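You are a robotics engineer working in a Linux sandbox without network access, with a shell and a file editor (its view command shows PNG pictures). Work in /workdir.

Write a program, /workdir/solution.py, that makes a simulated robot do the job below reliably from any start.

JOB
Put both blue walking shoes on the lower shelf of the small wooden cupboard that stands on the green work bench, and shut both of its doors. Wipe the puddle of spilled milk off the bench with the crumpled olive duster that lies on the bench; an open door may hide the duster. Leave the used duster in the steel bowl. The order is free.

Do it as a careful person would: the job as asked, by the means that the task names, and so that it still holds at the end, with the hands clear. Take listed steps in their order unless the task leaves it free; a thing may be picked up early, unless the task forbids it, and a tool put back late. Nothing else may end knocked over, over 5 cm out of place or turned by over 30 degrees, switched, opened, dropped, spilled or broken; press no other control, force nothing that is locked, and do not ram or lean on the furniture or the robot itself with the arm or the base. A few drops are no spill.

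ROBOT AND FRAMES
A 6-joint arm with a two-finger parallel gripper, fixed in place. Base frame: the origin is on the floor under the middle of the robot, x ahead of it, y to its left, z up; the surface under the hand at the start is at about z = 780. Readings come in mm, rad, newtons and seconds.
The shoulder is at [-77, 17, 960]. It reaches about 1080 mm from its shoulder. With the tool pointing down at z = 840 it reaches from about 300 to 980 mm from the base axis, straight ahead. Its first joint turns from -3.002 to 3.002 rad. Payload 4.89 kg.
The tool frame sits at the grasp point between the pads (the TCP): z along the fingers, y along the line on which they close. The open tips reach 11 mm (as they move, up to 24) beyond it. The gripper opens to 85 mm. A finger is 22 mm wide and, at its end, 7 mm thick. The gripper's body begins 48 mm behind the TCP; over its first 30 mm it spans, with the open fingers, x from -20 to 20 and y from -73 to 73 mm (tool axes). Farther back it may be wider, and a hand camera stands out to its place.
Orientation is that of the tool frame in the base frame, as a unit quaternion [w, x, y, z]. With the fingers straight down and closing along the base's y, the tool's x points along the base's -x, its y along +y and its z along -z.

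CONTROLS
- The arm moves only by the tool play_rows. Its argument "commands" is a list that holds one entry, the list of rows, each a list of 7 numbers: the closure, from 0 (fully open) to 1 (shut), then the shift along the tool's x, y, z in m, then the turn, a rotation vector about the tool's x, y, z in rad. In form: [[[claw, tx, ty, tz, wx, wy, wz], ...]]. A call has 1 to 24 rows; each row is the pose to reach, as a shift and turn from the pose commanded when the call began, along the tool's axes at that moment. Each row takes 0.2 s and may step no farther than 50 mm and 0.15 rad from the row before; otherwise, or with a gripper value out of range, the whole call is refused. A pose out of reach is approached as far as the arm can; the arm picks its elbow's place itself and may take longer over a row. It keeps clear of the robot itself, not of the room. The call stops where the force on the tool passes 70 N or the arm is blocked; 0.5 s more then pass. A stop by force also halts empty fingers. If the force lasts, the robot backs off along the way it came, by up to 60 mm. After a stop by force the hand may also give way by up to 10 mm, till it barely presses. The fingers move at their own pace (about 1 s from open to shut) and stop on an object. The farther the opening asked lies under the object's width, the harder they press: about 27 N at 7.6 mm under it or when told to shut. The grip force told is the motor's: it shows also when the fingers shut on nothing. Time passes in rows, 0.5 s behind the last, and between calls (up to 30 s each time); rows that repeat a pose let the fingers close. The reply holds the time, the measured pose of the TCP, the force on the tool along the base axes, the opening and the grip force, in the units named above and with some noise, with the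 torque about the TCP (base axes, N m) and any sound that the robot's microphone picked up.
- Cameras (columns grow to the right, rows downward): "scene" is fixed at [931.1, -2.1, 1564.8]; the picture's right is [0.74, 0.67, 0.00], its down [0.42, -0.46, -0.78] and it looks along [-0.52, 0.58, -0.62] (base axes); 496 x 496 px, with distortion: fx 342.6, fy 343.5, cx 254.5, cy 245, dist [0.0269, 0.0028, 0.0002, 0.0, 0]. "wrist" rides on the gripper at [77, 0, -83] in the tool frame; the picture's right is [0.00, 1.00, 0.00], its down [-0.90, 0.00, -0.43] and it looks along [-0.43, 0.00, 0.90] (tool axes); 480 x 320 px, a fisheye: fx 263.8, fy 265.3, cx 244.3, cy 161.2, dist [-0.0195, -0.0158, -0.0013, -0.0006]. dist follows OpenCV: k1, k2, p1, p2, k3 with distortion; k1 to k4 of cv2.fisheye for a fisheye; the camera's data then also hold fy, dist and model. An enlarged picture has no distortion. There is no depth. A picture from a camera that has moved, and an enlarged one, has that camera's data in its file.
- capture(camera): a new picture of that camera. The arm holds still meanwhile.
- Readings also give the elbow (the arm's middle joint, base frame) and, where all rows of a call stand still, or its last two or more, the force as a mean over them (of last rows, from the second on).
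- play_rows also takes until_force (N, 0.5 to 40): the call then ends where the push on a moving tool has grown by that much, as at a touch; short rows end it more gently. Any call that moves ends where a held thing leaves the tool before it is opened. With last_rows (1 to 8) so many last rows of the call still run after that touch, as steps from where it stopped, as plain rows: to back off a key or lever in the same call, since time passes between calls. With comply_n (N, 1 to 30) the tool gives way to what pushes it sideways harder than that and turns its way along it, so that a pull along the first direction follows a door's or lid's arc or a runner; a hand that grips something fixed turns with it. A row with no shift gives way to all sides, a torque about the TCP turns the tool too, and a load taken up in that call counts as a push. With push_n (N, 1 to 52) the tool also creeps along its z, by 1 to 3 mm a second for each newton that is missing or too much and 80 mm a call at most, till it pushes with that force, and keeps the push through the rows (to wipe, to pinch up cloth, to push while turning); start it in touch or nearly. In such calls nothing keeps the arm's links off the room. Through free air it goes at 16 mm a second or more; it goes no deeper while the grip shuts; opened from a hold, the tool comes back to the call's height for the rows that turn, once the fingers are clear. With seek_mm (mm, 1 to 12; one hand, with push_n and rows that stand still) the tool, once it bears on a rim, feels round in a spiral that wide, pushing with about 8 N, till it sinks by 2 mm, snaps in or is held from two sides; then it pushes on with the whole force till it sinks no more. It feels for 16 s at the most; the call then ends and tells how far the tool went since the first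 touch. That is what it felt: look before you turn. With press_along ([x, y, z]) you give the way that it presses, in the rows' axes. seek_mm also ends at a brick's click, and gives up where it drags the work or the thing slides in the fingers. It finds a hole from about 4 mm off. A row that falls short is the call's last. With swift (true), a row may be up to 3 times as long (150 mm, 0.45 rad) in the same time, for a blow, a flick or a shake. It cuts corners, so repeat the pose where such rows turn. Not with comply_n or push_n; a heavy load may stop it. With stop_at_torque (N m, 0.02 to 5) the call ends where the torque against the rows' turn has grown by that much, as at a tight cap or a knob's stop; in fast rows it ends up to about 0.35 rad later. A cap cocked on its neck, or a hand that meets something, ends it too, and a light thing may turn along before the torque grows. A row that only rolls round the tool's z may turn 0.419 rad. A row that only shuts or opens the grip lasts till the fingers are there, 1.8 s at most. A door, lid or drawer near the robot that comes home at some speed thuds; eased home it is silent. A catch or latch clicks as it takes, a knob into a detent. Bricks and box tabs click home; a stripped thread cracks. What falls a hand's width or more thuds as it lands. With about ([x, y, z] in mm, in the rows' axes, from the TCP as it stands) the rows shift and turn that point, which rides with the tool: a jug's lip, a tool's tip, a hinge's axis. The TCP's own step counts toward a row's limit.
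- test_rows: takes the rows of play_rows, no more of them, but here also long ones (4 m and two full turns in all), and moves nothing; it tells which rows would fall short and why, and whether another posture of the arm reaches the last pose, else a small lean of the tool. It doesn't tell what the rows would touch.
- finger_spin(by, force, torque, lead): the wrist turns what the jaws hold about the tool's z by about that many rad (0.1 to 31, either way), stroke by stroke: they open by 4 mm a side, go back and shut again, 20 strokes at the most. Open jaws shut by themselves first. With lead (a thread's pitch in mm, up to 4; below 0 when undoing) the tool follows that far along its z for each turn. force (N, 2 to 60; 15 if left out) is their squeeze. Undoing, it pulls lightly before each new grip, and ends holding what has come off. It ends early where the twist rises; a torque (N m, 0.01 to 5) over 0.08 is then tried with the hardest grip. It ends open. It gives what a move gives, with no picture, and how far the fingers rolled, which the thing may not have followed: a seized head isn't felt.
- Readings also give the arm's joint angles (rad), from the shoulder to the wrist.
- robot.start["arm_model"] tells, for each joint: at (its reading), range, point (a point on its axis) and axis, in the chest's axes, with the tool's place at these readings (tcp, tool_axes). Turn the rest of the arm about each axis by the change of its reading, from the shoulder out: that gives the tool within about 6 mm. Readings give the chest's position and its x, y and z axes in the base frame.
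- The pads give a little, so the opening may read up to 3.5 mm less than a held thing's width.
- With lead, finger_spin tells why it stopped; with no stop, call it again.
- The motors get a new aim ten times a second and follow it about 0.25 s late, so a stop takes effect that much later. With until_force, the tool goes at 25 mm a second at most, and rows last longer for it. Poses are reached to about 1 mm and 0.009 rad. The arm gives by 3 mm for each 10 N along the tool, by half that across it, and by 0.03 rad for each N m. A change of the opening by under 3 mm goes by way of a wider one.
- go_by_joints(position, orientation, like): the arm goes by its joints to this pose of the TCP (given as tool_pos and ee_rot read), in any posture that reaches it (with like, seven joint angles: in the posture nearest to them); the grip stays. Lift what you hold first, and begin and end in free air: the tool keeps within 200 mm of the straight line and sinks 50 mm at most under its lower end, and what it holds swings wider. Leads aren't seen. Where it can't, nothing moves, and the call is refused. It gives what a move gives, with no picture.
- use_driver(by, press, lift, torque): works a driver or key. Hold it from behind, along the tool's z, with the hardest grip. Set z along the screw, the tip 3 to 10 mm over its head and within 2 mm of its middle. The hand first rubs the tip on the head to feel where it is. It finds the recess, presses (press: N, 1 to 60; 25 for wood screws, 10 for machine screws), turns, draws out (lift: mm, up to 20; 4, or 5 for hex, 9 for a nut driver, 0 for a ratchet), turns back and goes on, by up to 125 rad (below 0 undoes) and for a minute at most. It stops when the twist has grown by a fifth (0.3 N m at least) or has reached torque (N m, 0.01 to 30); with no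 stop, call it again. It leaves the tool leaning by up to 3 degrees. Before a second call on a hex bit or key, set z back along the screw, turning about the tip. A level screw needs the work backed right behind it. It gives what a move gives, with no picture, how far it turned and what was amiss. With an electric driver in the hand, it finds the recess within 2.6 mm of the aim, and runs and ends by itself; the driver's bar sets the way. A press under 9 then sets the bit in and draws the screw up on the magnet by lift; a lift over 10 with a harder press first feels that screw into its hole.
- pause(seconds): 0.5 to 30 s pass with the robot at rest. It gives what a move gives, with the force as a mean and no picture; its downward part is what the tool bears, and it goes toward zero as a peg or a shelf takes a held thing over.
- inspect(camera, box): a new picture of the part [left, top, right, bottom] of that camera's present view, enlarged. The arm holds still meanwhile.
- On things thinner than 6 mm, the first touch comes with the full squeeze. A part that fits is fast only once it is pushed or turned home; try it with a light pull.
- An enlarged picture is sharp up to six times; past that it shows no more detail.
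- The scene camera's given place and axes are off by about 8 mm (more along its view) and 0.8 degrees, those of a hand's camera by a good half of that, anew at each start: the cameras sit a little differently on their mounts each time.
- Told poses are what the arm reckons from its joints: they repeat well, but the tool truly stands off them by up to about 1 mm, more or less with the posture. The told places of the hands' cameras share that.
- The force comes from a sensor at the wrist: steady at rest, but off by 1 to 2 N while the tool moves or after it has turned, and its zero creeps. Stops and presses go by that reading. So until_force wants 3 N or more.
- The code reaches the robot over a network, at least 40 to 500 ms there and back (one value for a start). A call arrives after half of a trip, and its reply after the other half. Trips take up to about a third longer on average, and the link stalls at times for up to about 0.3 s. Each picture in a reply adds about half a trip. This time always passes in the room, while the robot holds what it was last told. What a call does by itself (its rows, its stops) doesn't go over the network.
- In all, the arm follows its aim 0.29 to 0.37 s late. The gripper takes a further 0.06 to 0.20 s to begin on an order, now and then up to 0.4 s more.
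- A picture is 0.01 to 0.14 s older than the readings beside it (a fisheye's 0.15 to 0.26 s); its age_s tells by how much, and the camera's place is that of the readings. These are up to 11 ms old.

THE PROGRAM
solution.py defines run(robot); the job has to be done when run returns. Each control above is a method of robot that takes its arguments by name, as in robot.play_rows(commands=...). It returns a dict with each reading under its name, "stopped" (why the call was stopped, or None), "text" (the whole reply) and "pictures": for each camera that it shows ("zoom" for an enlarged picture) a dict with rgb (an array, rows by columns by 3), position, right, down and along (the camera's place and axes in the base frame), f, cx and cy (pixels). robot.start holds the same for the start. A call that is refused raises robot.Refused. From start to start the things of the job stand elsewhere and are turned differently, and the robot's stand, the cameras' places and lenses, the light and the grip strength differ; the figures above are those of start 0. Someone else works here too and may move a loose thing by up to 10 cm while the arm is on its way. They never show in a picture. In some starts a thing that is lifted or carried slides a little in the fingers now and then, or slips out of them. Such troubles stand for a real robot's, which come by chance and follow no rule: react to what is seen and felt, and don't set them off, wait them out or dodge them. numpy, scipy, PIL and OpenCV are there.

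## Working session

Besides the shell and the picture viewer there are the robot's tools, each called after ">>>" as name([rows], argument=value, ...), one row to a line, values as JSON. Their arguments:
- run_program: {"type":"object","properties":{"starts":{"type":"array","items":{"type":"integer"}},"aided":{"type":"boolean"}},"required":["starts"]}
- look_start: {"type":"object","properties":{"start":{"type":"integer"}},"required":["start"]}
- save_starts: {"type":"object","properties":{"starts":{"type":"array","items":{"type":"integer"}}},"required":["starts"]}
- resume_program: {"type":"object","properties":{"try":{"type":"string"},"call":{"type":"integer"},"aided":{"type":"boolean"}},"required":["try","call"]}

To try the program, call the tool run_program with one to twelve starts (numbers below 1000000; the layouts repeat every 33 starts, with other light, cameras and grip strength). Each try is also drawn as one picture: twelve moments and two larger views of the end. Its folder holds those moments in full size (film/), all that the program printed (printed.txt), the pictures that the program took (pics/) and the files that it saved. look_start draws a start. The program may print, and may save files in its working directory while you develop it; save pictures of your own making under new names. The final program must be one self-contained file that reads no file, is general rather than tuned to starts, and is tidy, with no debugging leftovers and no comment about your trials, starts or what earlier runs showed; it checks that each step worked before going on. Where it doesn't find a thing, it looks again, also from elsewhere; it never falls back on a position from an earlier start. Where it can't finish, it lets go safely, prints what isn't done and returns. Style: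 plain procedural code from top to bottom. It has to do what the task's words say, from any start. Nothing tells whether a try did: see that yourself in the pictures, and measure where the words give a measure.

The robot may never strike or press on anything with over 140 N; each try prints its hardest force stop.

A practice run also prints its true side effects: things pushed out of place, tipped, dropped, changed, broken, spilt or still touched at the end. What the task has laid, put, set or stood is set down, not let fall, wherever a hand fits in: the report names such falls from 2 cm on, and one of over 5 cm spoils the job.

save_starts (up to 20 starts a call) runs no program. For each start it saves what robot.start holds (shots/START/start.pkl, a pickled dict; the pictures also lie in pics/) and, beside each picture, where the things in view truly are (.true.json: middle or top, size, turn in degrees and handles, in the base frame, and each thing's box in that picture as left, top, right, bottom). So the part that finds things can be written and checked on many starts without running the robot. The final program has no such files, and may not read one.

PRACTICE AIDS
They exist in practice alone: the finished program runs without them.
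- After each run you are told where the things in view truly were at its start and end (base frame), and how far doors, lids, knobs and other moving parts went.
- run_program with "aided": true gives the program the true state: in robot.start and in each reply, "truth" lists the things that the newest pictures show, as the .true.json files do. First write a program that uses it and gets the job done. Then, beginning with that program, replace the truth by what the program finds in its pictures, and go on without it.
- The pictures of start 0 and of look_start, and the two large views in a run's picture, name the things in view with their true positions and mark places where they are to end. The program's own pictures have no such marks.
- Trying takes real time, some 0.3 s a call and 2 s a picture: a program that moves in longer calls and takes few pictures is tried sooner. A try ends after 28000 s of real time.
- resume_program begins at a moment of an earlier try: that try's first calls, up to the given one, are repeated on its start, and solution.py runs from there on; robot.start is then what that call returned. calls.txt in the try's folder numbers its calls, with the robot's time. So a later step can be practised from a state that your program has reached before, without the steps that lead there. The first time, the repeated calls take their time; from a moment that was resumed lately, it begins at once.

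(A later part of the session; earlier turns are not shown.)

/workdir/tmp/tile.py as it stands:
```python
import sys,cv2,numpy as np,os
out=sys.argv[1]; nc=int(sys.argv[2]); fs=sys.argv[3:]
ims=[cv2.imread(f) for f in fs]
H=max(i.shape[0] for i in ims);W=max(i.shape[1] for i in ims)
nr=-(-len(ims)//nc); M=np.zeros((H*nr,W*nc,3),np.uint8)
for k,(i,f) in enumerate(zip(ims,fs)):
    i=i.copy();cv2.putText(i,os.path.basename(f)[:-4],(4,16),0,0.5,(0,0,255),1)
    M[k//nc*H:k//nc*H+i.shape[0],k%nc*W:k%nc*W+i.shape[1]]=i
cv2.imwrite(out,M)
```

>>> run_program(starts=[0,12,15,20,27,30])

```text
start 0: the program crashed; ended at 360 s after 148 calls; force stops 0; side effects: bench rag is still touched; picture: runs/012_start0/film.png
truly, at the start (base frame, mm): walking shoe middle [452.0, 589.0, 819.0], turned 84.0 degrees; small cupboard lower shelf top [530.0, 1175.0, 798.0], turned 0.0 degrees; walking shoe middle [693.0, 459.0, 819.0], turned 0.0 degrees; left small cupboard door middle [248.0, 844.0, 1002.0], turned to 95.0 degrees (shut 0.0, open 112.0); right small cupboard door middle [777.0, 845.0, 1002.0], turned to 80.0 degrees (shut 0.0, open 112.0); olive duster middle [116.0, 806.0, 793.0], its own corners [[54.0, 868.0, 781.0], [75.0, 749.0, 782.0], [145.0, 749.0, 782.0], [151.0, 870.0, 782.0]], 36% lying open; steel water bowl middle [26.0, 522.0, 813.0], turned 128.0 degrees
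truly, at the end (base frame, mm): left small cupboard door middle [391.0, 974.0, 1002.0], turned to -0.0 degrees (shut 0.0, open 112.0); right small cupboard door middle [669.0, 974.0, 1002.0], turned to -0.0 degrees (shut 0.0, open 112.0); olive duster middle [249.0, 586.0, 789.0], its own corners [[178.0, 613.0, 781.0], [292.0, 573.0, 781.0], [339.0, 600.0, 787.0], [255.0, 640.0, 785.0]], 28% lying open; steel water bowl middle [26.0, 522.0, 813.0], turned 128.0 degrees; tie of the olive duster middle [252.0, 660.0, 782.0]; middle bench drawer middle [230.0, 606.0, 662.0], slid to 0.0 (shut 0.0, open 330.0); school shoe middle [-25.0, 821.0, 815.0], turned 94.0 degrees; dark shoe brush middle [120.0, 980.0, 799.0], turned 6.0 degrees
truly, parts that move: left small cupboard door turns from 0 (shut) to 112 (open) degrees: 95 at the start, -0 to 95 on the way, -0 at the end; right small cupboard door turns from 0 (shut) to 112 (open) degrees: 80 at the start, -0 to 80 on the way, -0 at the end; middle bench drawer slides from 0 (shut) to 330 (open) mm: 0 at the start, 0 to 0 on the way, 0 at the end; right bench drawer slides from 0 (shut) to 330 (open) mm: 0 at the start, 0 to 0 on the way, 0 at the end; surface cleaner bottle trigger turns from 0 (shut) to 20 (open) degrees: -0 at the start, -0 to -0 on the way, -0 at the end
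shoes True
doors True
Traceback (most recent call last):
  File "solution.py", line 1472, in run
    print("milk", wipe_puddle())
                  ~~~~~~~~~~~^^
  File "solution.py", line 1408, in wipe_puddle
    if milk is None or rub(milk, rounds):
                       ~~~^^^^^^^^^^^^^^
  File "solution.py", line 1393, in rub
    done = height < BENCH + 42 and play([[*point, height, *way] for point in points], push_n=4)
                                   ~~~~^^^^^^^^^^^^^^^^^^^^^^^^^^^^^^^^^^^^^^^^^^^^^^^^^^^^^^^^
  File "solution.py", line 381, in play
    if keep(state["robot"].play_rows(commands=[rows.tolist()], **options))["stopped"]:
            ~~~~~~~~~~~~~~~~~~~~~~~~^^^^^^^^^^^^^^^^^^^^^^^^^^^^^^^^^^^^^
Refused: row 13 steps farther than a row can; nothing moved

start 12: the program crashed; ended at 329 s after 151 calls; force stops 0; side effects: bench rag is still touched; picture: runs/012_start12/film.png
truly, at the start (base frame, mm): walking shoe middle [863.0, 153.0, 819.0], turned 13.0 degrees; small cupboard lower shelf top [1205.0, 315.0, 798.0], turned -45.0 degrees; walking shoe middle [806.0, -55.0, 819.0], turned -44.0 degrees; left small cupboard door middle [772.0, 280.0, 1002.0], turned to 95.0 degrees (shut 0.0, open 112.0); right small cupboard door middle [1147.0, -93.0, 1002.0], turned to 80.0 degrees (shut 0.0, open 112.0); olive duster middle [652.0, 347.0, 793.0], its own corners [[652.0, 434.0, 781.0], [583.0, 335.0, 782.0], [632.0, 285.0, 782.0], [722.0, 367.0, 782.0]], 36% lying open; steel water bowl middle [307.0, 301.0, 813.0], turned 135.0 degrees
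truly, at the end (base frame, mm): left small cupboard door middle [965.0, 271.0, 1002.0], turned to -0.0 degrees (shut 0.0, open 112.0); right small cupboard door middle [1162.0, 75.0, 1002.0], turned to -0.0 degrees (shut 0.0, open 112.0); olive duster middle [590.0, 92.0, 790.0], its own corners [[566.0, 121.0, 781.0], [580.0, 18.0, 781.0], [657.0, 69.0, 782.0], [653.0, 131.0, 781.0]], 25% lying open; steel water bowl middle [307.0, 301.0, 813.0], turned 135.0 degrees; tie of the olive duster middle [658.0, 162.0, 782.0]; middle bench drawer middle [591.0, 125.0, 662.0], slid to 0.0 (shut 0.0, open 330.0); school shoe middle [562.0, 457.0, 815.0], turned 49.0 degrees; dark shoe brush middle [778.0, 467.0, 799.0], turned -39.0 degrees
truly, parts that move: left small cupboard door turns from 0 (shut) to 112 (open) degrees: 95 at the start, -0 to 95 on the way, -0 at the end; right small cupboard door turns from 0 (shut) to 112 (open) degrees: 80 at the start, -0 to 80 on the way, -0 at the end; middle bench drawer slides from 0 (shut) to 330 (open) mm: 0 at the start, 0 to 0 on the way, 0 at the end; right bench drawer slides from 0 (shut) to 330 (open) mm: 0 at the start, 0 to 0 on the way, 0 at the end; surface cleaner bottle trigger turns from 0 (shut) to 20 (open) degrees: -0 at the start, -0 to -0 on the way, -0 at the end
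shoes True
doors True
Traceback (most recent call last):
  File "solution.py", line 1472, in run
    print("milk", wipe_puddle())
                  ~~~~~~~~~~~^^
  File "solution.py", line 1408, in wipe_puddle
    if milk is None or rub(milk, rounds):
                       ~~~^^^^^^^^^^^^^^
  File "solution.py", line 1393, in rub
    done = height < BENCH + 42 and play([[*point, height, *way] for point in points], push_n=4)
                                   ~~~~^^^^^^^^^^^^^^^^^^^^^^^^^^^^^^^^^^^^^^^^^^^^^^^^^^^^^^^^
  File "solution.py", line 381, in play
    if keep(state["robot"].play_rows(commands=[rows.tolist()], **options))["stopped"]:
            ~~~~~~~~~~~~~~~~~~~~~~~~^^^^^^^^^^^^^^^^^^^^^^^^^^^^^^^^^^^^^
Refused: row 13 steps farther than a row can; nothing moved

start 15: the program ran to its end; ended at 547 s after 277 calls; force stops 6, the hardest at 70 N; side effects: none; picture: runs/012_start15/film.png
truly, at the start (base frame, mm): walking shoe middle [530.0, -56.0, 819.0], turned 152.0 degrees; small cupboard lower shelf top [925.0, -180.0, 798.0], turned -90.0 degrees; walking shoe middle [231.0, -117.0, 819.0], turned 91.0 degrees; left small cupboard door middle [594.0, 102.0, 1002.0], turned to 95.0 degrees (shut 0.0, open 112.0); right small cupboard door middle [595.0, -427.0, 1002.0], turned to 80.0 degrees (shut 0.0, open 112.0); olive duster middle [556.0, 234.0, 793.0], its own corners [[618.0, 296.0, 781.0], [499.0, 275.0, 782.0], [499.0, 205.0, 782.0], [620.0, 199.0, 782.0]], 36% lying open; steel water bowl middle [323.0, 327.0, 813.0], turned 143.0 degrees; yellow buffing cloth middle [922.0, -241.0, 1245.0], its own corners [[822.0, -137.0, 1241.0], [820.0, -357.0, 1242.0], [1043.0, -335.0, 1241.0], [1017.0, -118.0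, 1241.0]], 83% lying open; leather shoe middle [938.0, -263.0, 1069.0], turned -180.0 degrees; leather shoe middle [932.0, -367.0, 1069.0], turned 180.0 degrees
truly, at the end (base frame, mm): walking shoe middle [597.0, -61.0, 819.0], turned 150.0 degrees; small cupboard lower shelf top [925.0, -180.0, 798.0], turned -90.0 degrees; walking shoe middle [231.0, -117.0, 819.0], turned 91.0 degrees; left small cupboard door middle [594.0, 109.0, 1002.0], turned to 98.2 degrees (shut 0.0, open 112.0); right small cupboard door middle [595.0, -427.0, 1002.0], turned to 80.0 degrees (shut 0.0, open 112.0); olive duster middle [320.0, 317.0, 806.0], its own corners [[351.0, 361.0, 790.0], [293.0, 300.0, 788.0], [275.0, 286.0, 801.0], [359.0, 294.0, 791.0]], 18% lying open; steel water bowl middle [323.0, 327.0, 813.0], turned 143.0 degrees; leather shoe middle [932.0, -367.0, 1069.0], turned 180.0 degrees; leather shoe middle [938.0, -263.0, 1069.0], turned -180.0 degrees; yellow buffing cloth middle [922.0, -241.0, 1245.0], its own corners [[822.0, -137.0, 1241.0], [820.0, -357.0, 1242.0], [1043.0, -335.0, 1241.0], [1017.0, -118.0, 1241.0]], 83% lying open; sole brush middle [500.0, -580.0, 797.0], turned -70.0 degrees
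truly, parts that move: left small cupboard door turns from 0 (shut) to 112 (open) degrees: 95 at the start, 95 to 98.2 on the way, 98.2 at the end; right small cupboard door turns from 0 (shut) to 112 (open) degrees: 80 at the start, 80 to 80 on the way, 80 at the end; right bench drawer slides from 0 (shut) to 330 (open) mm: 0 at the start, 0 to 0 on the way, 0 at the end; surface cleaner bottle trigger turns from 0 (shut) to 20 (open) degrees: -0 at the start, -0 to -0 on the way, -0 at the end; left bench drawer slides from 0 (shut) to 330 (open) mm: 0 at the start, 0 to 0 on the way, 0 at the end
shoes False
doors False
milk False
bowl False

start 20: the program crashed; ended at 342 s after 127 calls; force stops 0; side effects: bench rag is still touched; picture: runs/012_start20/film.png
truly, at the start (base frame, mm): walking shoe middle [270.0, -404.0, 819.0], turned 128.0 degrees; small cupboard lower shelf top [668.0, -923.0, 798.0], turned -135.0 degrees; walking shoe middle [311.0, -668.0, 819.0], turned -53.0 degrees; left small cupboard door middle [633.0, -489.0, 1002.0], turned to 95.0 degrees (shut 0.0, open 112.0); right small cupboard door middle [260.0, -864.0, 1002.0], turned to 80.0 degrees (shut 0.0, open 112.0); olive duster middle [700.0, -369.0, 793.0], its own corners [[788.0, -369.0, 781.0], [689.0, -300.0, 782.0], [639.0, -349.0, 782.0], [720.0, -439.0, 782.0]], 36% lying open; steel water bowl middle [489.0, -189.0, 813.0], turned -130.0 degrees
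truly, at the end (base frame, mm): left small cupboard door middle [624.0, -682.0, 1002.0], turned to -0.0 degrees (shut 0.0, open 112.0); right small cupboard door middle [428.0, -879.0, 1002.0], turned to -0.0 degrees (shut 0.0, open 112.0); olive duster middle [445.0, -302.0, 791.0], its own corners [[505.0, -319.0, 781.0], [398.0, -295.0, 781.0], [401.0, -341.0, 785.0], [467.0, -382.0, 787.0]], 22% lying open; steel water bowl middle [489.0, -189.0, 813.0], turned -130.0 degrees; tie of the olive duster middle [507.0, -345.0, 782.0]; school shoe middle [810.0, -280.0, 815.0], turned -41.0 degrees; dark shoe brush middle [820.0, -495.0, 799.0], turned -129.0 degrees
truly, parts that move: left small cupboard door turns from 0 (shut) to 112 (open) degrees: 95 at the start, -0 to 95 on the way, -0 at the end; right small cupboard door turns from 0 (shut) to 112 (open) degrees: 80 at the start, -0 to 80 on the way, -0 at the end; surface cleaner bottle trigger turns from 0 (shut) to 20 (open) degrees: -0 at the start, -0 to -0 on the way, -0 at the end
shoes True
doors True
Traceback (most recent call last):
  File "solution.py", line 1472, in run
    print("milk", wipe_puddle())
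                  ~~~~~~~~~~~^^
  File "solution.py", line 1408, in wipe_puddle
    if milk is None or rub(milk, rounds):
                       ~~~^^^^^^^^^^^^^^
  File "solution.py", line 1393, in rub
    done = height < BENCH + 42 and play([[*point, height, *way] for point in points], push_n=4)
                                   ~~~~^^^^^^^^^^^^^^^^^^^^^^^^^^^^^^^^^^^^^^^^^^^^^^^^^^^^^^^^
  File "solution.py", line 381, in play
    if keep(state["robot"].play_rows(commands=[rows.tolist()], **options))["stopped"]:
            ~~~~~~~~~~~~~~~~~~~~~~~~^^^^^^^^^^^^^^^^^^^^^^^^^^^^^^^^^^^^^
Refused: row 13 steps farther than a row can; nothing moved

start 27: the program crashed; ended at 355 s after 153 calls; force stops 0; side effects: bench rag is still touched; picture: runs/012_start27/film.png
truly, at the start (base frame, mm): walking shoe middle [574.0, 422.0, 819.0], turned -154.0 degrees; small cupboard lower shelf top [852.0, 598.0, 798.0], turned -45.0 degrees; walking shoe middle [561.0, -10.0, 819.0], turned 72.0 degrees; left small cupboard door middle [419.0, 562.0, 1002.0], turned to 95.0 degrees (shut 0.0, open 112.0); right small cupboard door middle [794.0, 189.0, 1002.0], turned to 80.0 degrees (shut 0.0, open 112.0); olive duster middle [298.0, 630.0, 793.0], its own corners [[298.0, 717.0, 781.0], [230.0, 618.0, 782.0], [279.0, 568.0, 782.0], [369.0, 649.0, 782.0]], 36% lying open; steel water bowl middle [51.0, 536.0, 813.0], turned -176.0 degrees
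truly, at the end (base frame, mm): left small cupboard door middle [611.0, 553.0, 1002.0], turned to -0.0 degrees (shut 0.0, open 112.0); right small cupboard door middle [808.0, 357.0, 1002.0], turned to -0.0 degrees (shut 0.0, open 112.0); olive duster middle [238.0, 368.0, 790.0], its own corners [[278.0, 384.0, 781.0], [228.0, 300.0, 781.0], [282.0, 358.0, 782.0], [309.0, 401.0, 781.0]], 22% lying open; steel water bowl middle [51.0, 536.0, 813.0], turned -176.0 degrees; tie of the olive duster middle [261.0, 440.0, 782.0]; school shoe middle [209.0, 740.0, 815.0], turned 49.0 degrees; dark shoe brush middle [424.0, 750.0, 799.0], turned -39.0 degrees
truly, parts that move: left small cupboard door turns from 0 (shut) to 112 (open) degrees: 95 at the start, -0 to 95 on the way, -0 at the end; right small cupboard door turns from 0 (shut) to 112 (open) degrees: 80 at the start, -0 to 80 on the way, -0 at the end; right bench drawer slides from 0 (shut) to 330 (open) mm: 0 at the start, 0 to 0 on the way, 0 at the end; surface cleaner bottle trigger turns from 0 (shut) to 20 (open) degrees: -0 at the start, -0 to -0 on the way, -0 at the end
shoes True
doors True
Traceback (most recent call last):
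  File "solution.py", line 1472, in run
    print("milk", wipe_puddle())
                  ~~~~~~~~~~~^^
  File "solution.py", line 1408, in wipe_puddle
    if milk is None or rub(milk, rounds):
                       ~~~^^^^^^^^^^^^^^
  File "solution.py", line 1393, in rub
    done = height < BENCH + 42 and play([[*point, height, *way] for point in points], push_n=4)
                                   ~~~~^^^^^^^^^^^^^^^^^^^^^^^^^^^^^^^^^^^^^^^^^^^^^^^^^^^^^^^^
  File "solution.py", line 381, in play
    if keep(state["robot"].play_rows(commands=[rows.tolist()], **options))["stopped"]:
            ~~~~~~~~~~~~~~~~~~~~~~~~^^^^^^^^^^^^^^^^^^^^^^^^^^^^^^^^^^^^^
Refused: row 13 steps farther than a row can; nothing moved

start 30: the program ran to its end; ended at 492 s after 232 calls; force stops 0; side effects: none; picture: runs/012_start30/film.png
truly, at the start (base frame, mm): walking shoe middle [558.0, 164.0, 819.0], turned 74.0 degrees; small cupboard lower shelf top [925.0, 20.0, 798.0], turned -90.0 degrees; walking shoe middle [451.0, -114.0, 819.0], turned -24.0 degrees; left small cupboard door middle [594.0, 302.0, 1002.0], turned to 95.0 degrees (shut 0.0, open 112.0); right small cupboard door middle [595.0, -228.0, 1002.0], turned to 80.0 degrees (shut 0.0, open 112.0); olive duster middle [556.0, 434.0, 793.0], its own corners [[618.0, 496.0, 781.0], [500.0, 475.0, 782.0], [499.0, 404.0, 782.0], [620.0, 398.0, 782.0]], 36% lying open; steel water bowl middle [284.0, 570.0, 813.0], turned 13.0 degrees; yellow buffing cloth middle [922.0, -41.0, 1245.0], its own corners [[823.0, 63.0, 1241.0], [820.0, -158.0, 1242.0], [1043.0, -135.0, 1241.0], [1017.0, 81.0, 1241.0]], 83% lying open; leather shoe middle [938.0, -64.0, 1069.0], turned 180.0 degrees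; leather shoe middle [932.0, -167.0, 1069.0], turned 180.0 degrees
truly, at the end (base frame, mm): left small cupboard door middle [724.0, 159.0, 1002.0], turned to -0.0 degrees (shut 0.0, open 112.0); right small cupboard door middle [724.0, -119.0, 1002.0], turned to -0.0 degrees (shut 0.0, open 112.0); olive duster middle [556.0, 434.0, 793.0], its own corners [[618.0, 496.0, 781.0], [500.0, 475.0, 782.0], [499.0, 404.0, 782.0], [620.0, 398.0, 782.0]], 36% lying open; steel water bowl middle [284.0, 570.0, 813.0], turned 13.0 degrees; sole brush middle [500.0, -380.0, 797.0], turned -70.0 degrees; water bottle middle [940.0, -390.0, 886.0], turned -90.0 degrees
truly, parts that move: left small cupboard door turns from 0 (shut) to 112 (open) degrees: 95 at the start, -0 to 95 on the way, -0 at the end; right small cupboard door turns from 0 (shut) to 112 (open) degrees: 80 at the start, -0 to 80 on the way, -0 at the end; middle bench drawer slides from 0 (shut) to 330 (open) mm: 0 at the start, 0 to 0 on the way, 0 at the end; right bench drawer slides from 0 (shut) to 330 (open) mm: 0 at the start, 0 to 0 on the way, 0 at the end; surface cleaner bottle trigger turns from 0 (shut) to 20 (open) degrees: -0 at the start, -0 to -0 on the way, -0 at the end
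shoes True
doors True
milk False
bowl False
```

```bash
cd /workdir; for s in 15 30; do echo == $s; cut -c1-200 runs/012_start$s/log.txt; done
```

```text
== 15
[20|37] survey [ 723.9 -179.7    0. ] -90.15 94.51 80.64 [-0.6  1.  -0.5] [-0.1 -0.5 -0.1] -550.0 [array([-125.1, -194.7,  240.9]), array([ -58.7, -498.8,  183.4])] [-507.5 -402.5] 11
[30|48] shoes [-124.6 -195.   241.1] [ -61.7 -501.5  184.2]
[30|53] move [-124.6 -195.   241.1] (-35, 0, 36, 0, 1, 85) [-100. -160. -210.] 2
[39|61] hover [-124.6 -195.   241.1] [-123.8 -195.   241.8] 0.93
[45|67]    ! [-107.2 -164.3  857.2   61.9    0.3] w 85.6 [-0.2, -1.2, 2.3] stopped in row 8: TOUCH 
[58|85] shoes [-118.  -126.4  239.2] [ -60.7 -495.3  182.2]
[58|86] move [-118.  -126.4  239.2] (-38, 0, 39, 12, 0, 85) [-145.   41.   90.] 3
[70|98] hover [-118.  -126.4  239.2] [-117.4 -127.8  239.8] 0.73
[81|115] shoes [-118.6 -125.8  238.9] [ -59.9 -493.2  182.1]
[81|116] move [-118.6 -125.8  238.9] (-38, 0, 39, 12, 0, 85) [-145.   41.   90.] 3
[88|124] hover [-118.6 -125.8  238.9] [-120.2 -130.5  237.7] 0.48
[99|141] shoes [-118.6 -125.7  239. ] [ -59.9 -493.4  182. ]
[99|142] move [-118.6 -125.7  239. ] (-38, 0, 39, 12, 0, 85) [-145.   41.   90.] 3
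[106|150] hover [-118.6 -125.7  239. ] [-121.  -130.6  237. ] 0.48
[117|165] shoes [-118.8 -126.   238.9] [ -59.7 -493.4  182.2]
[117|166] move [-118.8 -126.   238.9] (-38, 0, 39, 12, 0, 85) [-145.   41.   90.] 3
[125|173] hover [-118.8 -126.   238.9] [-121.  -131.7  237.7] 0.48
[136|185] shoes [-118.3 -125.4  238.9] [ -59.9 -493.2  182. ]
[136|186] move [-118.3 -125.4  238.9] (-38, 0, 39, 12, 0, 85) [-145.   41.   90.] 3
[143|193] hover [-118.3 -125.4  238.9] [-119.6 -129.8  238.4] 0.47
[154|207] shoes [-118.6 -125.9  239.2] [ -59.8 -493.7  182. ]
[154|207] move [-118.6 -125.9  239.2] (-38, 0, 39, 12, 0, 85) [-145.   41.   90.] 3
[162|216] hover [-118.6 -125.9  239.2] [-121.5 -130.5  236.6] 0.47
[173|235] shoes [-118.4 -125.6  238.9] [ -60.2 -493.5  182.4]
[173|236] move [-118.4 -125.6  238.9] (-38, 0, 39, 12, 0, 85) [-145.   41.   90.] 3
[180|245] hover [-118.4 -125.6  238.9] [-120.5 -131.4  237.9] 0.48
[192|264] shoes [-118.6 -126.2  238.9] [ -59.7 -493.7  181.9]
[192|265] move [-118.6 -126.2  238.9] (-38, 0, 39, 12, 0, 85) [-145.   41.   90.] 3
[200|274] hover [-118.6 -126.2  238.9] [-122.  -131.2  236.4] 0.47
[212|293] shoes [-118.4 -125.4  238.9] [ -60.4 -493.7  182.3]
[212|294] move [-118.4 -125.4  238.9] (-38, 0, 39, 12, 0, 85) [-145.   41.   90.] 3
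[219|304] hover [-118.4 -125.4  238.9] [-121.2 -130.2  236.9] 0.45
[230|321] shoes [-118.6 -125.8  238.9] [ -60.1 -493.3  182.2]
[230|322] move [-118.6 -125.8  238.9] (-38, 0, 39, 12, 0, 85) [-145.   41.   90.] 3
[238|331] hover [-118.6 -125.8  238.9] [-120.2 -130.5  237.7] 0.48
[250|348] shoes [-118.4 -125.7  239.1] [ -60.  -493.4  181.8]
[250|349] move [-118.4 -125.7  239.1] (-38, 0, 39, 12, 0, 85) [-145.   41.   90.] 3
[258|359] hover [-118.4 -125.7  239.1] [-121.5 -130.2  236.5] 0.47
[273|379] shoes [-118.6 -125.9  238.9] [ -60.  -493.3  182.2]
[273|380] move [-118.6 -125.9  238.9] (-38, 0, 39, 12, 0, 85) [-145.   41.   90.] 3
[280|388] hover [-118.6 -125.9  238.9] [-120.3 -130.7  237.5] 0.48
[292|404] shoes [-118.7 -125.6  238.9] [ -60.3 -493.2  181.9]
[292|405] move [-118.7 -125.6  238.9] (-38, 0, 39, 12, 0, 85) [-145.   41.   90.] 3
[299|413] hover [-118.7 -125.6  238.9] [-120.7 -130.3  237.3] 0.47
[310|429] shoes [-118.7 -125.5  239.1] [ -60.5 -493.2  181.8]
[310|430] move [-118.7 -125.5  239.1] (-38, 0, 39, 12, 0, 85) [-145.   41.   90.] 3
[318|439] hover [-118.7 -125.5  239.1] [-122.3 -130.6  236.2] 0.48
[329|456] shoes [-118.8 -125.9  239. ] [ -60.  -493.5  182.2]
[329|457] move [-118.8 -125.9  239. ] (-38, 0, 39, 12, 0, 85) [-145.   41.   90.] 3
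[337|466] hover [-118.8 -125.9  239. ] [-119.7 -130.8  238. ] 0.48
[355|487] puddle [-241.8 -380.8] 239 bowl [-507.5 -402.5]
[360|492] down [105.  20.] 12.91
[371|502] duster [-412.6 -163.1] [-410.9 -171.1]
[382|572] pinched 4.8
[382|572] down [ 45. -10.] 4.05
[395|739]    ! [-225.5 -381.7  807.6   45.2   -9.8] w 4.8 [-0.4, 0.1, 1.4] stopped in row 6: TOUCH 
[395|739] rub [-237.5 -382.5] 51.48 807.6 298
[398|795]    ! [-208.6 -390.7  808.5   45.1  -10.4] w 4.8 [0.3, 0.3, 0.6] stopped in row 14: the force on the tool passed its limit at 70 N (the readings are from after the stop) 
[400|818] down [ 45. -10.] 4.05
[405|881]    ! [-226.1 -382.   807.6   44.8   -9.9] w 4.8 [-0.3, -0.2, 4.2] stopped in row 6: TOUCH 
[405|881] rub [-237.5 -382.5] 51.48 807.6 298
[408|924]    ! [-205.8 -378.7  808.3   45.3  -10.7] w 4.8 [0.4, 0.1, 0.9] stopped in row 15: the force on the tool passed its limit at 70 N (the readings are from after the stop) 
[410|948] down [ 45. -10.] 4.05
[415|1006]    ! [-225.3 -381.9  808.    44.8  -10.2] w 4.8 [-0.1, 0.1, 1.8] stopped in row 6: TOUCH 
[415|1006] rub [-237.5 -382.5] 51.48 808.0 298
[423|1088]    ! [-191.8 -402.1  808.4   44.9  -10.3] w 4.8 [-0.4, 1.0, 1.1] stopped in row 11: the force on the tool passed its limit at 70 N (the readings are from after the stop) 
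[425|1113] down [ 45. -10.] 4.05
[430|1182]    ! [-225.5 -382.9  808.    44.9   -9.8] w 4.8 [-0.1, -0.3, 2.2] stopped in row 6: TOUCH 
[430|1182] rub [-237.5 -382.5] 51.48 808.0 298
[439|1293]    ! [-189.3 -396.7  806.6   45.1  -10.5] w 4.8 [-8.1, 4.7, 46.2] stopped in row 11: the force on the tool passed its limit at 70 N (the readings are from after the stop) 
[441|1313] down [ 45. -10.] 4.05
[446|1352]    ! [-225.4 -382.8  807.3   45.1  -10. ] w 4.8 [-0.1, 0.2, 3.5] stopped in row 5: TOUCH 
[446|1352] rub [-237.5 -382.5] 51.48 807.3 298
[449|1390]    ! [-207.2 -386.7  807.1   45.   -10.3] w 4.8 [-0.8, 1.3, -0.8] stopped in row 14: the force on the tool passed its limit at 70 N (the readings are from after the stop) 
[451|1408] down [ 45. -10.] 4.05
[456|1440]    ! [-225.2 -382.5  808.1   45.1  -10. ] w 4.8 [-1.0, 0.2, 4.8] stopped in row 6: TOUCH 
[456|1440] rub [-237.5 -382.5] 51.48 808.1 298
[460|1477]    ! [-206.4 -381.7  807.8   45.1  -10. ] w 4.8 [-1.6, 1.9, -1.0] stopped in row 15: the force on the tool passed its limit at 70 N (the readings are from after the stop) 
[465|1516] bowl [-507.5 -402.5]
[465|1516] down [75.  0.] 33.93
[536|1663]    travel failed [-134.1 -539.2 1133.9  285.   -10. ] [-169.5 -500.7 1148.9  -70.1   -7.8]
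[538|1665]    travel failed [-119.4 -533.  1133.9  300.   -10. ] [-165.3 -501.9 1146.8  -69.6   -7.7]
== 30
[22|37] survey [725.   20.6   0. ] -89.98 95.23 80.26 [-1.9  2.4 -2.9] [ 0.3 -0.2 -0.2] -555.0 [array([ 134.2, -275.4,   65.8]), array([-146.3, -166.9,  164. ])] [-547.5 -437.5] 9
[39|59] shoes [-141.6 -169.   163.6] [ 132.5 -275.4   67.3]
[39|60] move [-141.6 -169.   163.6] (-38, 0, 44, 28, 0, 85) [-55.  77.  90.] 2
[52|72] hover [-141.6 -169.   163.6] [-148.8 -166.1  163.2] 0.9
[62|84] at grip [-156.7 -174.3  169. ] 0.9
[78|105] carried True [-53.8  76.7  89.8] 68.4
[80|109]    ! [-53.9  38.8 841.9  89.9  27.9] w 68.4 [0.0, -0.3, -1.1] stopped in row 10: TOUCH 
[95|129] shoes [-52.5  74.3  90.5] [ 133.2 -274.7   67.1]
[124|167] shoes [-55.2 174.4  90.6] [ 132.8 -274.7   67.2]
[124|167] move [ 132.8 -274.7   67.2] (-38, 0, 42, 20, 0, 85) [-160.2   64.1   97. ] 3
[130|174] hover [ 132.8 -274.7   67.2] [ 135.2 -270.8   66.2] 0.88
[141|185] at grip [ 136.7 -265.5   67. ] 0.96
[146|191] carried False [ 135.3 -270.6   66.1] 55.2
[147|193]    ! [ 119.7 -305.3  861.4   66.1   20.1] w 55.2 [0.4, 0.7, 0.7] stopped in row 2: TOUCH 
[163|208] shoes [-58.5 177.   94. ] [ 129.5 -281.    67.2]
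[163|209] move [ 129.5 -281.    67.2] (-38, 0, 42, 20, 0, 85) [-160.2   64.1   97. ] 3
[170|215] hover [ 129.5 -281.    67.2] [ 131.3 -276.9   66.2] 0.86
[180|227] at grip [ 133.6 -271.6   67. ] 0.97
[197|251]    ! [ -81.5 -144.2  863.1   89.8   20.4] w 57.3 [0.9, 1.1, -1.5] stopped in row 12: TOUCH 
[197|251] carried False [ -81.4 -106.2   89.8] 57.3
[198|254]    ! [ -80.7 -144.9  861.2   89.9   20.3] w 57.3 [0.3, -0.2, -1.3] stopped in row 3: TOUCH 
[215|277] shoes [-55.2 175.3  90.8] [ -81.9 -116.8   88.6]
[215|278] move [ -81.9 -116.8   88.6] (-38, 0, 44, 28, 0, 85) [-160.2   76.1   97. ] 3
[222|286] hover [ -81.9 -116.8   88.6] [ -82.4 -110.    88.8] 0.91
[232|299] at grip [ -76.6 -101.5   86.2] 0.94
[247|321] carried True [-160.1   75.8   96.8] 68.4
[250|325]    ! [-155.1   38.5  842.3   97.    28.4] w 68.4 [-0.2, -0.2, 0.8] stopped in row 9: TOUCH 
[259|338] shoes [-52.6 176.4  89.4] [-160.8   74.7   96. ]
[281|365] shoes [-53.  176.1  89.7] [-172.4  175.7   95.2]
[290|376] doors {-1: np.float64(95.0), 1: np.float64(80.0)}
[290|377] door -1 95.0 [[  40.  100.   55. 1100.  248.]] 15.72
[318|415]    ! [ -19.3  -36.2 1112.7   99.8   55. ] w 0.0 [-0.7, -0.2, -0.1] stopped in row 4: TOUCH click
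[318|415] tip [ -22.4  -18.5 1100.1]
[325|425] doors {-1: np.float64(0.0), 1: np.float64(80.0)}
[325|425] door 1 80.0 [[ 120.   90.   55. 1100.  248.]] 15.86
[349|457]    ! [  21.2  -35.9 1112.3   90.4   54.6] w 0.0 [-1.6, -0.3, 0.5] stopped in row 21: TOUCH click
[349|457] tip [  21.1  -18.  1099.6]
[356|468] doors {-1: np.float64(1.0), 1: np.float64(1.0)}
[370|484] puddle [-240.5 -383.1] 219 bowl [-547.5 -437.5]
[378|493] down [150.   0.] -15.0
[383|498] duster [ 613.7 -109.1] [ 642.8 -144.2]
[388|503] down [150.   0.] -15.0
[392|508] duster [ 617.  -105.6] [ 639.9 -146.1]
[398|513] down [150.   0.] -15.0
[402|518] duster [ 624.3 -101.8] [ 649.6 -120. ]
[408|524] down [150.   0.] -15.0
[412|528] duster [ 625.7 -101.5] [ 634.3 -141.2]
[418|533] down [150.   0.] -15.0
[422|539] duster [627.  -99.3] [ 641.9 -121.8]
[428|545] down [150.   0.] -15.0
[433|551] duster [ 625.7 -101.1] [ 639.5 -146.1]
[439|556] down [150.   0.] -15.0
[443|562] duster [ 623.1 -103.7] [ 645.9 -144.4]
[448|569] down [150.   0.] -15.0
[453|575] duster [ 624.  -104.4] [ 644.2 -145.1]
[458|582] down [150.   0.] -15.0
[462|588] duster [ 627.3 -101.7] [ 639.5 -151.9]
[468|595] down [150.   0.] -15.0
[472|601] duster [ 622.7 -103.5] [ 641.5 -147.4]
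[478|608] down [150.   0.] -15.0
[482|614] duster [ 625.7 -101. ] [ 646.6 -142.8]
[487|621] down [150.   0.] -15.0
[492|626] duster [ 624.2 -105.5] [ 645.6 -124.9]
```

```bash
cd /workdir && for s in 0 12 20 27; do echo == $s; grep -v "door\|tip\|click\|survey" runs/012_start$s/log.txt | cut -c1-130 | sed 's/stopped in row//'; done
```

```text
== 0
[32|53] shoes [ -77.3 -384.5   83.2] [ 166.4 -517.3   -0.8]
[32|54] move [ -77.3 -384.5   83.2] (-38, 0, 44, 28, 0, 85) [-160.   29.   90.] 2
[42|66] hover [ -77.3 -384.5   83.2] [ -80.8 -381.2   83.4] 0.94
[51|77] at grip [ -69.2 -378.4   76.9] 0.9
[59|89]    ! [ -98.3 -347.6  867.9   84.7   28.4] w 45.1 [-2.7, 3.5, 6.7]  4: TOUCH 
[59|89] carried False [ -94.8 -309.7   84.7] 45.1
[60|91]    ! [ -97.8 -347.8  868.4   84.7   28.3] w 44.1 [-0.7, 2.4, 3.0]  3: TOUCH 
[76|114] shoes [ -97.7 -336.7   83.8] [ 161.5 -516.6  360.5]
[76|115] move [ -97.7 -336.7   83.8] (-38, 0, 44, 28, 0, 85) [-160.   29.   90.] 2
[83|122] hover [ -97.7 -336.7   83.8] [ -98.9 -331.1   83.5] 0.92
[92|133] at grip [ -88.3 -328.3   78.2] 0.91
[111|159] carried True [-159.2   28.    89.8] 67.9
[113|163]    ! [-159.4   -9.6  842.7   89.8   28.3] w 67.9 [-0.9, 0.0, -1.4]  9: TOUCH 
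[128|185] shoes [-159.8   26.6   90.6] [ 161.6 -516.9  360.3]
[160|224] shoes [-178.3  173.5   98.7] [ 161.6 -517.2  360.1]
[160|225] move [ 161.6 -517.2  360.1] (-38, 0, 44, 28, 0, 85) [-84.8   1.3  76. ] 2
[170|235] hover [ 161.6 -517.2  360.1] [ 167.7 -512.9  361.4] 0.95
[179|244] at grip [ 170.8 -519.4  356.9] 0.91
[206|274] carried True [-84.8   0.5  76.1] 67.2
[208|277]    ! [-93.8 -36.2 851.9  76.1  27.9] w 67.2 [-0.9, -0.9, -1.3]  6: TOUCH 
[220|299] shoes [-179.3  173.5   99. ] [-88.   -5.8  75.6]
[244|339] shoes [-68.9 171.2  89.2] [-179.2  173.5   98.8]
[318|450] puddle [-245.4 -380.3] 230 bowl [-502.5 -447.5]
[325|457] down [300.   0.] 27.05
[330|463] duster [-413.5 -160.2] [-411.7 -159.9]
[343|561] pinched 4.9
[343|561] down [300.   0.] 28.0
[349|634]    ! [-229.6 -381.6  806.4  -59.6   -0.2] w 4.9 [0.5, 0.0, 0.5]  6: TOUCH 
[349|634] rub [-242.5 -382.5] 50.0 806.4 288
== 12
[40|66] shoes [-124.1 -153.8   56.9] [ -17.6 -339.9  361.8]
[40|67] move [-124.1 -153.8   56.9] (-38, 0, 44, 28, 0, 85) [-130.   89.   90.] 3
[51|81] hover [-124.1 -153.8   56.9] [-122.7 -152.2   57.6] 0.93
[60|93] at grip [-129.9 -136.2   65.5] 0.93
[66|102]    ! [-127.1 -151.6  869.1   63.9   28.3] w 44.1 [1.2, -1.5, 8.0]  3: TOUCH 
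[66|102] carried False [-110.3 -117.5   63.9] 44.1
[67|104]    ! [-127.  -151.5  872.3   63.8   28.2] w 38.5 [-0.5, 0.1, 7.2]  2: TOUCH 
[82|124] shoes [-117.2 -131.    60. ] [ -16.7 -341.1  361.8]
[82|125] move [-117.2 -131.    60. ] (-38, 0, 44, 28, 0, 85) [-130.   89.   90.] 3
[90|135] hover [-117.2 -131.    60. ] [-116.2 -129.1   60.7] 0.91
[98|144] at grip [-104.3 -123.9   55.6] 0.92
[113|164] carried True [-131.1   89.5   90.2] 67.2
[115|168]    ! [-131.2   51.4  842.6   90.1   28.3] w 67.2 [1.1, -0.3, 0.3]  9: TOUCH 
[130|189] shoes [-130.6   90.3   89.8] [ -16.8 -341.5  361.7]
[153|219] shoes [-138.6  176.4   93.3] [ -16.8 -341.7  361.6]
[153|220] move [ -16.8 -341.7  361.6] (-38, 0, 44, 28, 0, 85) [-24.8  52.1  83. ] 2
[163|230] hover [ -16.8 -341.7  361.6] [ -14.1 -340.7  361.6] 0.92
[171|238] at grip [  -5.4 -337.9  363. ] 0.92
[189|259] carried True [-26.2  51.8  83.3] 67.5
[192|262]    ! [-30.6  14.5 843.2  83.4  28.7] w 67.5 [0.3, 0.3, -1.5]  9: TOUCH 
[204|279] shoes [-139.9  176.7   95.2] [-29.1  53.7  82.7]
[223|307] shoes [-19.2 173.9  85. ] [-139.7  175.6   95.4]
[295|424] puddle [-235.6 -382.3] 215 bowl [-622.5 -442.5]
[299|430] down [60.  0.] 24.42
[302|435] duster [-411.1 -162. ] [-411.7 -165.4]
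[313|500] pinched 3.1
[313|500] down [60.  0.] 28.0
[318|580]    ! [-221.3 -385.9  808.4   60.     0. ] w 3.1 [-0.2, 0.0, 1.3]  6: TOUCH 
[318|580] rub [-232.5 -385. ] 50.31 808.4 290
== 20
[37|61] shoes [  72.9 -234.    82.8] [ -87.1 -451.   261.4]
[37|62] move [  72.9 -234.    82.8] (-38, 0, 44, 28, 0, 85) [-160.   77.   90.] 2
[48|76] hover [  72.9 -234.    82.8] [  74.7 -229.4   82.4] 0.88
[59|90] at grip [  76.1 -223.4   81.8] 0.95
[80|119] carried True [-161.2   76.1   90.2] 68.0
[82|122]    ! [-161.1   38.1  843.3   90.2   28.3] w 68.0 [0.7, -0.3, -0.7]  9: TOUCH 
[97|142] shoes [-162.1   77.    90.6] [ -84.2 -448.6  262.6]
[125|177] shoes [-161.5  176.2   90.3] [ -83.6 -448.5  262.8]
[125|178] move [ -83.6 -448.5  262.8] (-38, 0, 44, 28, 0, 85) [-40.  77.  90.] 2
[136|192] hover [ -83.6 -448.5  262.8] [ -85.3 -451.6  262.1] 0.83
[146|205] at grip [ -82.6 -465.3  265.5] 0.83
[172|238] carried True [-39.7  76.5  89.8] 68.0
[174|242]    ! [-39.8  38.8 842.9  89.9  28.1] w 68.0 [0.1, 0.0, -1.1]  9: TOUCH 
[188|258] shoes [-164.4  175.    92.7] [-38.5  75.8  91. ]
[210|282] shoes [-163.7  175.8   91.9] [-41.5 175.3  91.1]
[299|416] puddle [-241.6 -380.8] 230 bowl [-392.5 -442.5]
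[305|424] down [60.  0.] 30.0
[309|429] duster [-412.3 -162.7] [-413.4 -165.1]
[321|507] pinched 4.4
[321|507] down [15.  0.] 18.48
[330|616]    ! [-224.5 -380.8  807.2   15.2   -0.1] w 4.0 [-0.1, -0.5, 2.4]  5: TOUCH 
[330|616] rub [-237.5 -382.5] 50.0 807.2 288
== 27
[35|58] shoes [ -71.4 -121.9  249.6] [ 224.2 -438.3  118.6]
[35|81] move [ -71.4 -121.9  249.6] (-35, 0, 36, 0, 1, 85) [-100. -160. -210.] 2
[62|110] hover [ -71.4 -121.9  249.6] [ -68.8 -119.8  250.9] 0.94
[71|120] at grip [ -66.1 -114.6  247.6] 0.93
[79|129] carried True [-100.2 -159.9 -209.7] 66.8
[82|135]    ! [ -69.8 -176.9  816.1  -30.3    0.1] w 66.8 [-0.1, -0.7, -1.6]  14: TOUCH 
[90|146] shoes [ 226.6 -444.5  117.7] [ -98.1 -158.9  149.6]
[90|147] move [ -98.1 -158.9  149.6] (-38, 0, 44, 28, 0, 85) [-130.   77.   90.] 2
[101|160] hover [ -98.1 -158.9  149.6] [ -55.5 -178.3  150.1] 0.88
[111|174] shoes [ -50.1 -181.2  150.4] [ 223.2 -436.2  118. ]
[111|175] move [ -50.1 -181.2  150.4] (-38, 0, 44, 28, 0, 85) [-130.   77.   90.] 2
[117|183] hover [ -50.1 -181.2  150.4] [ -57.4 -177.5  150. ] 0.92
[126|195] at grip [ -68.3 -183.1  155.7] 0.92
[141|216] carried True [-129.8   76.8   89.8] 67.2
[143|219]    ! [-129.7   39.2  845.9   90.    28.4] w 67.2 [0.5, 0.3, -1.5]  8: TOUCH 
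[156|237] shoes [-125.    77.3   89.9] [ 224.2 -436.9  118. ]
[180|263] shoes [-119.2  175.3   86.9] [ 224.1 -436.4  118.2]
[180|264] move [ 224.1 -436.4  118.2] (-38, 0, 44, 28, 0, 85) [ 5. 77. 90.] 3
[185|270] hover [ 224.1 -436.4  118.2] [ 220.8 -429.1  118. ] 0.94
[194|280] at grip [ 200.  -436.6  130.3] 0.93
[213|311] carried True [ 6.1 77.  89.9] 68.0
[215|315]    ! [  6.3  39.1 847.5  89.9  28.4] w 68.0 [0.0, 0.3, -1.5]  8: TOUCH 
[223|327] shoes [-121.   175.3   88.3] [ 4.3 73.5 91.6]
[241|354] shoes [-119.5  175.3   86.9] [ 15.6 174.3  85. ]
[319|468] puddle [-239.3 -381.7] 213 bowl [-522.5 -407.5]
[323|474] down [60.  0.] 30.0
[326|479] duster [-411.4 -161.7] [-411.3 -164.3]
[338|575] pinched 3.2
[338|575] down [60.  0.] 28.0
[344|663]    ! [-224.8 -384.   807.8   60.1   -0. ] w 3.6 [0.3, 0.0, 2.1]  6: TOUCH 
[344|663] rub [-237.5 -385. ] 50.31 807.8 290
```

```bash
cd /workdir && head -c 600 runs/012_start12/calls.txt; echo; sed -n 28,42p runs/012_start12/calls.txt | cut -c1-200; ls runs/012_start12/pics | grep png | head -14 | tr '\n' ' '; echo; ls runs/012_start15/pics | grep png | head -20 | tr '\n' ' '; echo; ls runs/012_start30/pics | grep png | tr '\n' ' '; ls runs/012_start30/film
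```

```text
1 1.7 s play_rows
2 4.6 s play_rows
3 5.7 s pause
4 5.7 s capture
5 10.7 s play_rows
6 11.8 s pause
7 11.8 s capture
8 15.3 s play_rows
9 16.4 s pause
10 16.5 s capture
11 19.8 s play_rows
12 20.9 s pause
13 21.0 s capture
14 33.0 s play_rows
15 34.4 s play_rows
16 35.5 s pause
17 35.6 s capture
18 38.8 s play_rows
19 39.9 s pause
20 40.0 s capture
21 47.4 s play_rows
22 50.0 s play_rows
23 51.1 s pause
24 51.3 s capture
25 52.3 s play_rows
26 53.1 s play_rows
27 58.4 s play_rows
28 59.5 s pause
29 59.5 s capture
30 61.7 s play_rows
31 63.1 s play_rows
32 65.6 s play_rows
33 66.6 s play_rows
3
28 59.5 s pause
29 59.5 s capture
30 61.7 s play_rows
31 63.1 s play_rows
32 65.6 s play_rows
33 66.6 s play_rows
34 68.8 s play_rows
35 70.7 s play_rows
36 71.5 s play_rows
37 73.8 s play_rows
38 74.9 s pause
39 74.9 s capture
40 80.9 s play_rows
41 82.0 s pause
42 82.1 s capture
000_scene.png 000_wrist.png 005_wrist.png 009_wrist.png 012_wrist.png 016_wrist.png 021_wrist.png 025_wrist.png 030_wrist.png 037_wrist.png 049_wrist.png 053_wrist.png 057_wrist.png 063_wrist.png 
000_scene.png 000_wrist.png 005_wrist.png 008_wrist.png 012_wrist.png 016_wrist.png 020_wrist.png 024_wrist.png 035_wrist.png 039_wrist.png 044_wrist.png 049_wrist.png 053_wrist.png 057_wrist.png 062_wrist.png 066_wrist.png 070_wrist.png 075_wrist.png 079_wrist.png 083_wrist.png 
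000_scene.png 000_wrist.png 005_wrist.png 009_wrist.png 013_wrist.png 016_wrist.png 021_wrist.png 025_wrist.png 030_wrist.png 037_wrist.png 051_wrist.png 054_wrist.png 066_wrist.png 070_wrist.png 074_wrist.png 080_wrist.png 091_wrist.png 094_wrist.png 098_wrist.png 104_wrist.png 116_wrist.png 119_wrist.png 123_wrist.png 128_wrist.png 141_wrist.png 151_wrist.png 155_wrist.png 166_wrist.png 175_wrist.png 180_wrist.png 183_wrist.png 187_wrist.png 191_wrist.png 195_wrist.png 198_wrist.png 202_wrist.png 205_wrist.png 210_wrist.png 213_wrist.png 217_wrist.png 220_wrist.png 225_wrist.png 228_wrist.png 232_wrist.png 235_wrist.png 239_wrist.png 243_wrist.png 247_wrist.png 250_wrist.png 254_wrist.png 257_wrist.png 262_wrist.png 265_wrist.png 269_wrist.png 272_wrist.png 00_0s.png
01_22s.png
02_47s.png
03_78s.png
04_102s.png
05_129s.png
06_156s.png
07_208s.png
08_263s.png
09_341s.png
10_404s.png
11_492s.png
```

```bash
cd /workdir && A=runs/012_start12/pics; B=runs/012_start15/pics; C=runs/012_start30/pics; python3 tmp/tile.py tmp/a.png 3 $A/025_wrist.png $A/030_wrist.png $A/057_wrist.png $B/044_wrist.png $B/057_wrist.png $C/070_wrist.png $C/074_wrist.png $C/191_wrist.png $C/195_wrist.png
```

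```text
(no output)
```

View /workdir/tmp/a.png

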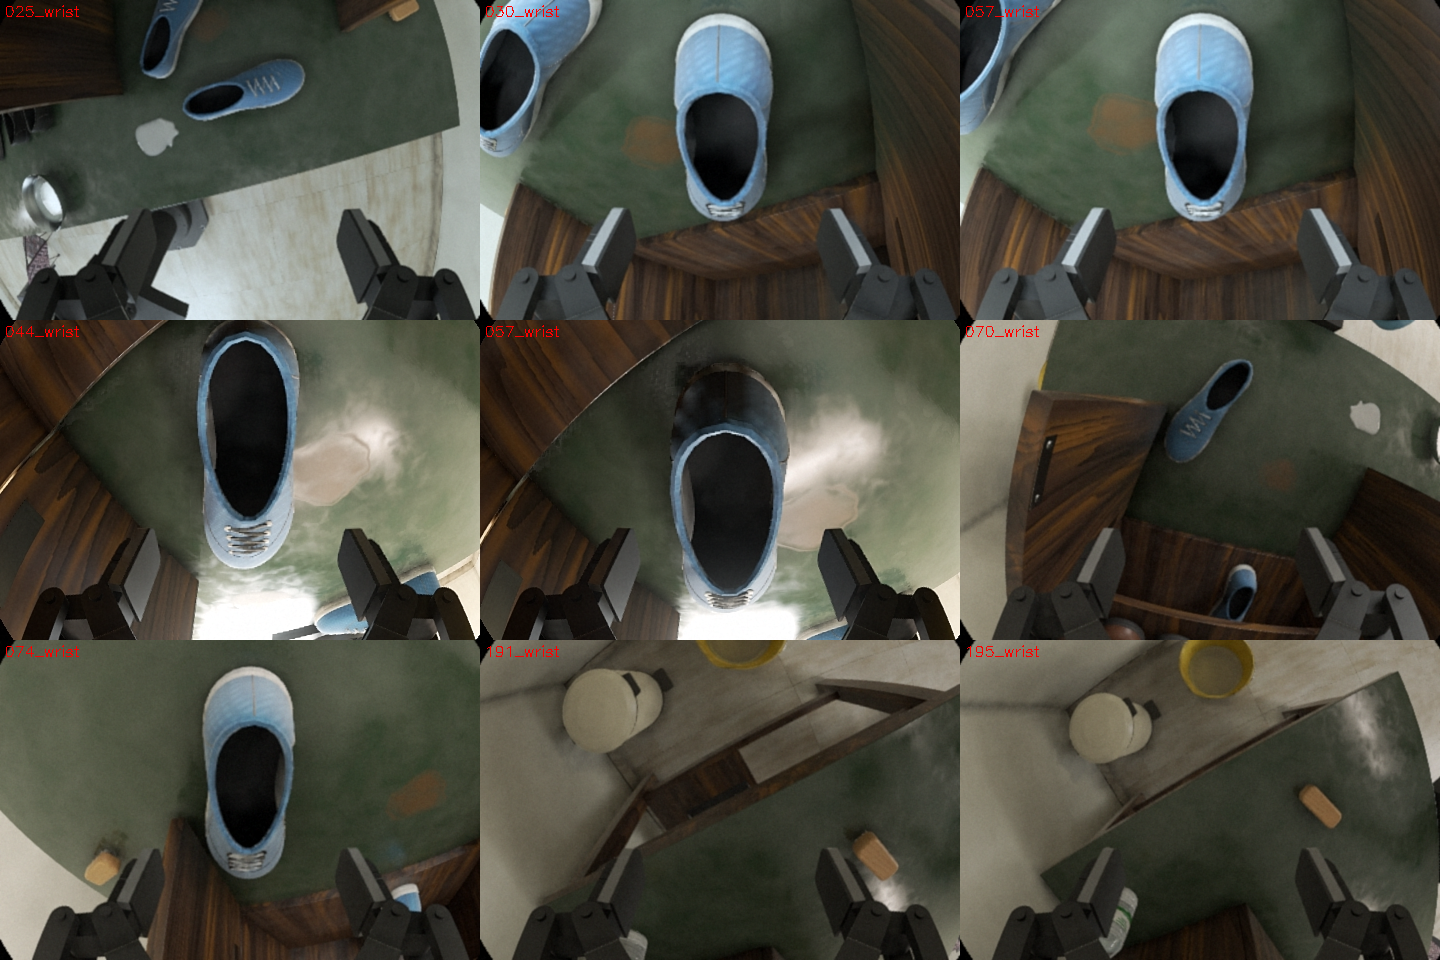

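```bash
cd /workdir && A=runs/012_start12/pics; B=runs/012_start0/pics; C=runs/012_start30/pics; ls $B | grep png | head -12 | tr '\n' ' '; python3 tmp/tile.py tmp/a.png 3 $A/037_wrist.png $A/063_wrist.png $A/049_wrist.png $C/037_wrist.png $C/080_wrist.png $C/104_wrist.png; cat $A/037_wrist.json | head -c 700; ls runs/012_start12/film runs/012_start0/film
```

```text
000_scene.png 000_wrist.png 005_wrist.png 009_wrist.png 012_wrist.png 016_wrist.png 020_wrist.png 025_wrist.png 031_wrist.png 044_wrist.png 048_wrist.png 052_wrist.png {"position": [723.1, 124.4, 861.8], "right": [-0.219, 0.9758, 0.0], "down": [0.5849, 0.1312, 0.8005], "along": [0.781, 0.1753, -0.5994], "f": 263.8, "cx": 244.3, "cy": 161.2, "fy": 265.3, "dist": [-0.0195, -0.0158, -0.0013, -0.0006], "model": "fisheye", "age_s": 0.169}runs/012_start0/film:
00_0s.png
01_19s.png
02_50s.png
03_70s.png
04_90s.png
05_127s.png
06_144s.png
07_169s.png
08_219s.png
09_265s.png
10_320s.png
11_360s.png

runs/012_start12/film:
00_0s.png
01_20s.png
02_47s.png
03_66s.png
04_89s.png
05_113s.png
06_128s.png
07_162s.png
08_199s.png
09_243s.png
10_286s.png
11_329s.png
```

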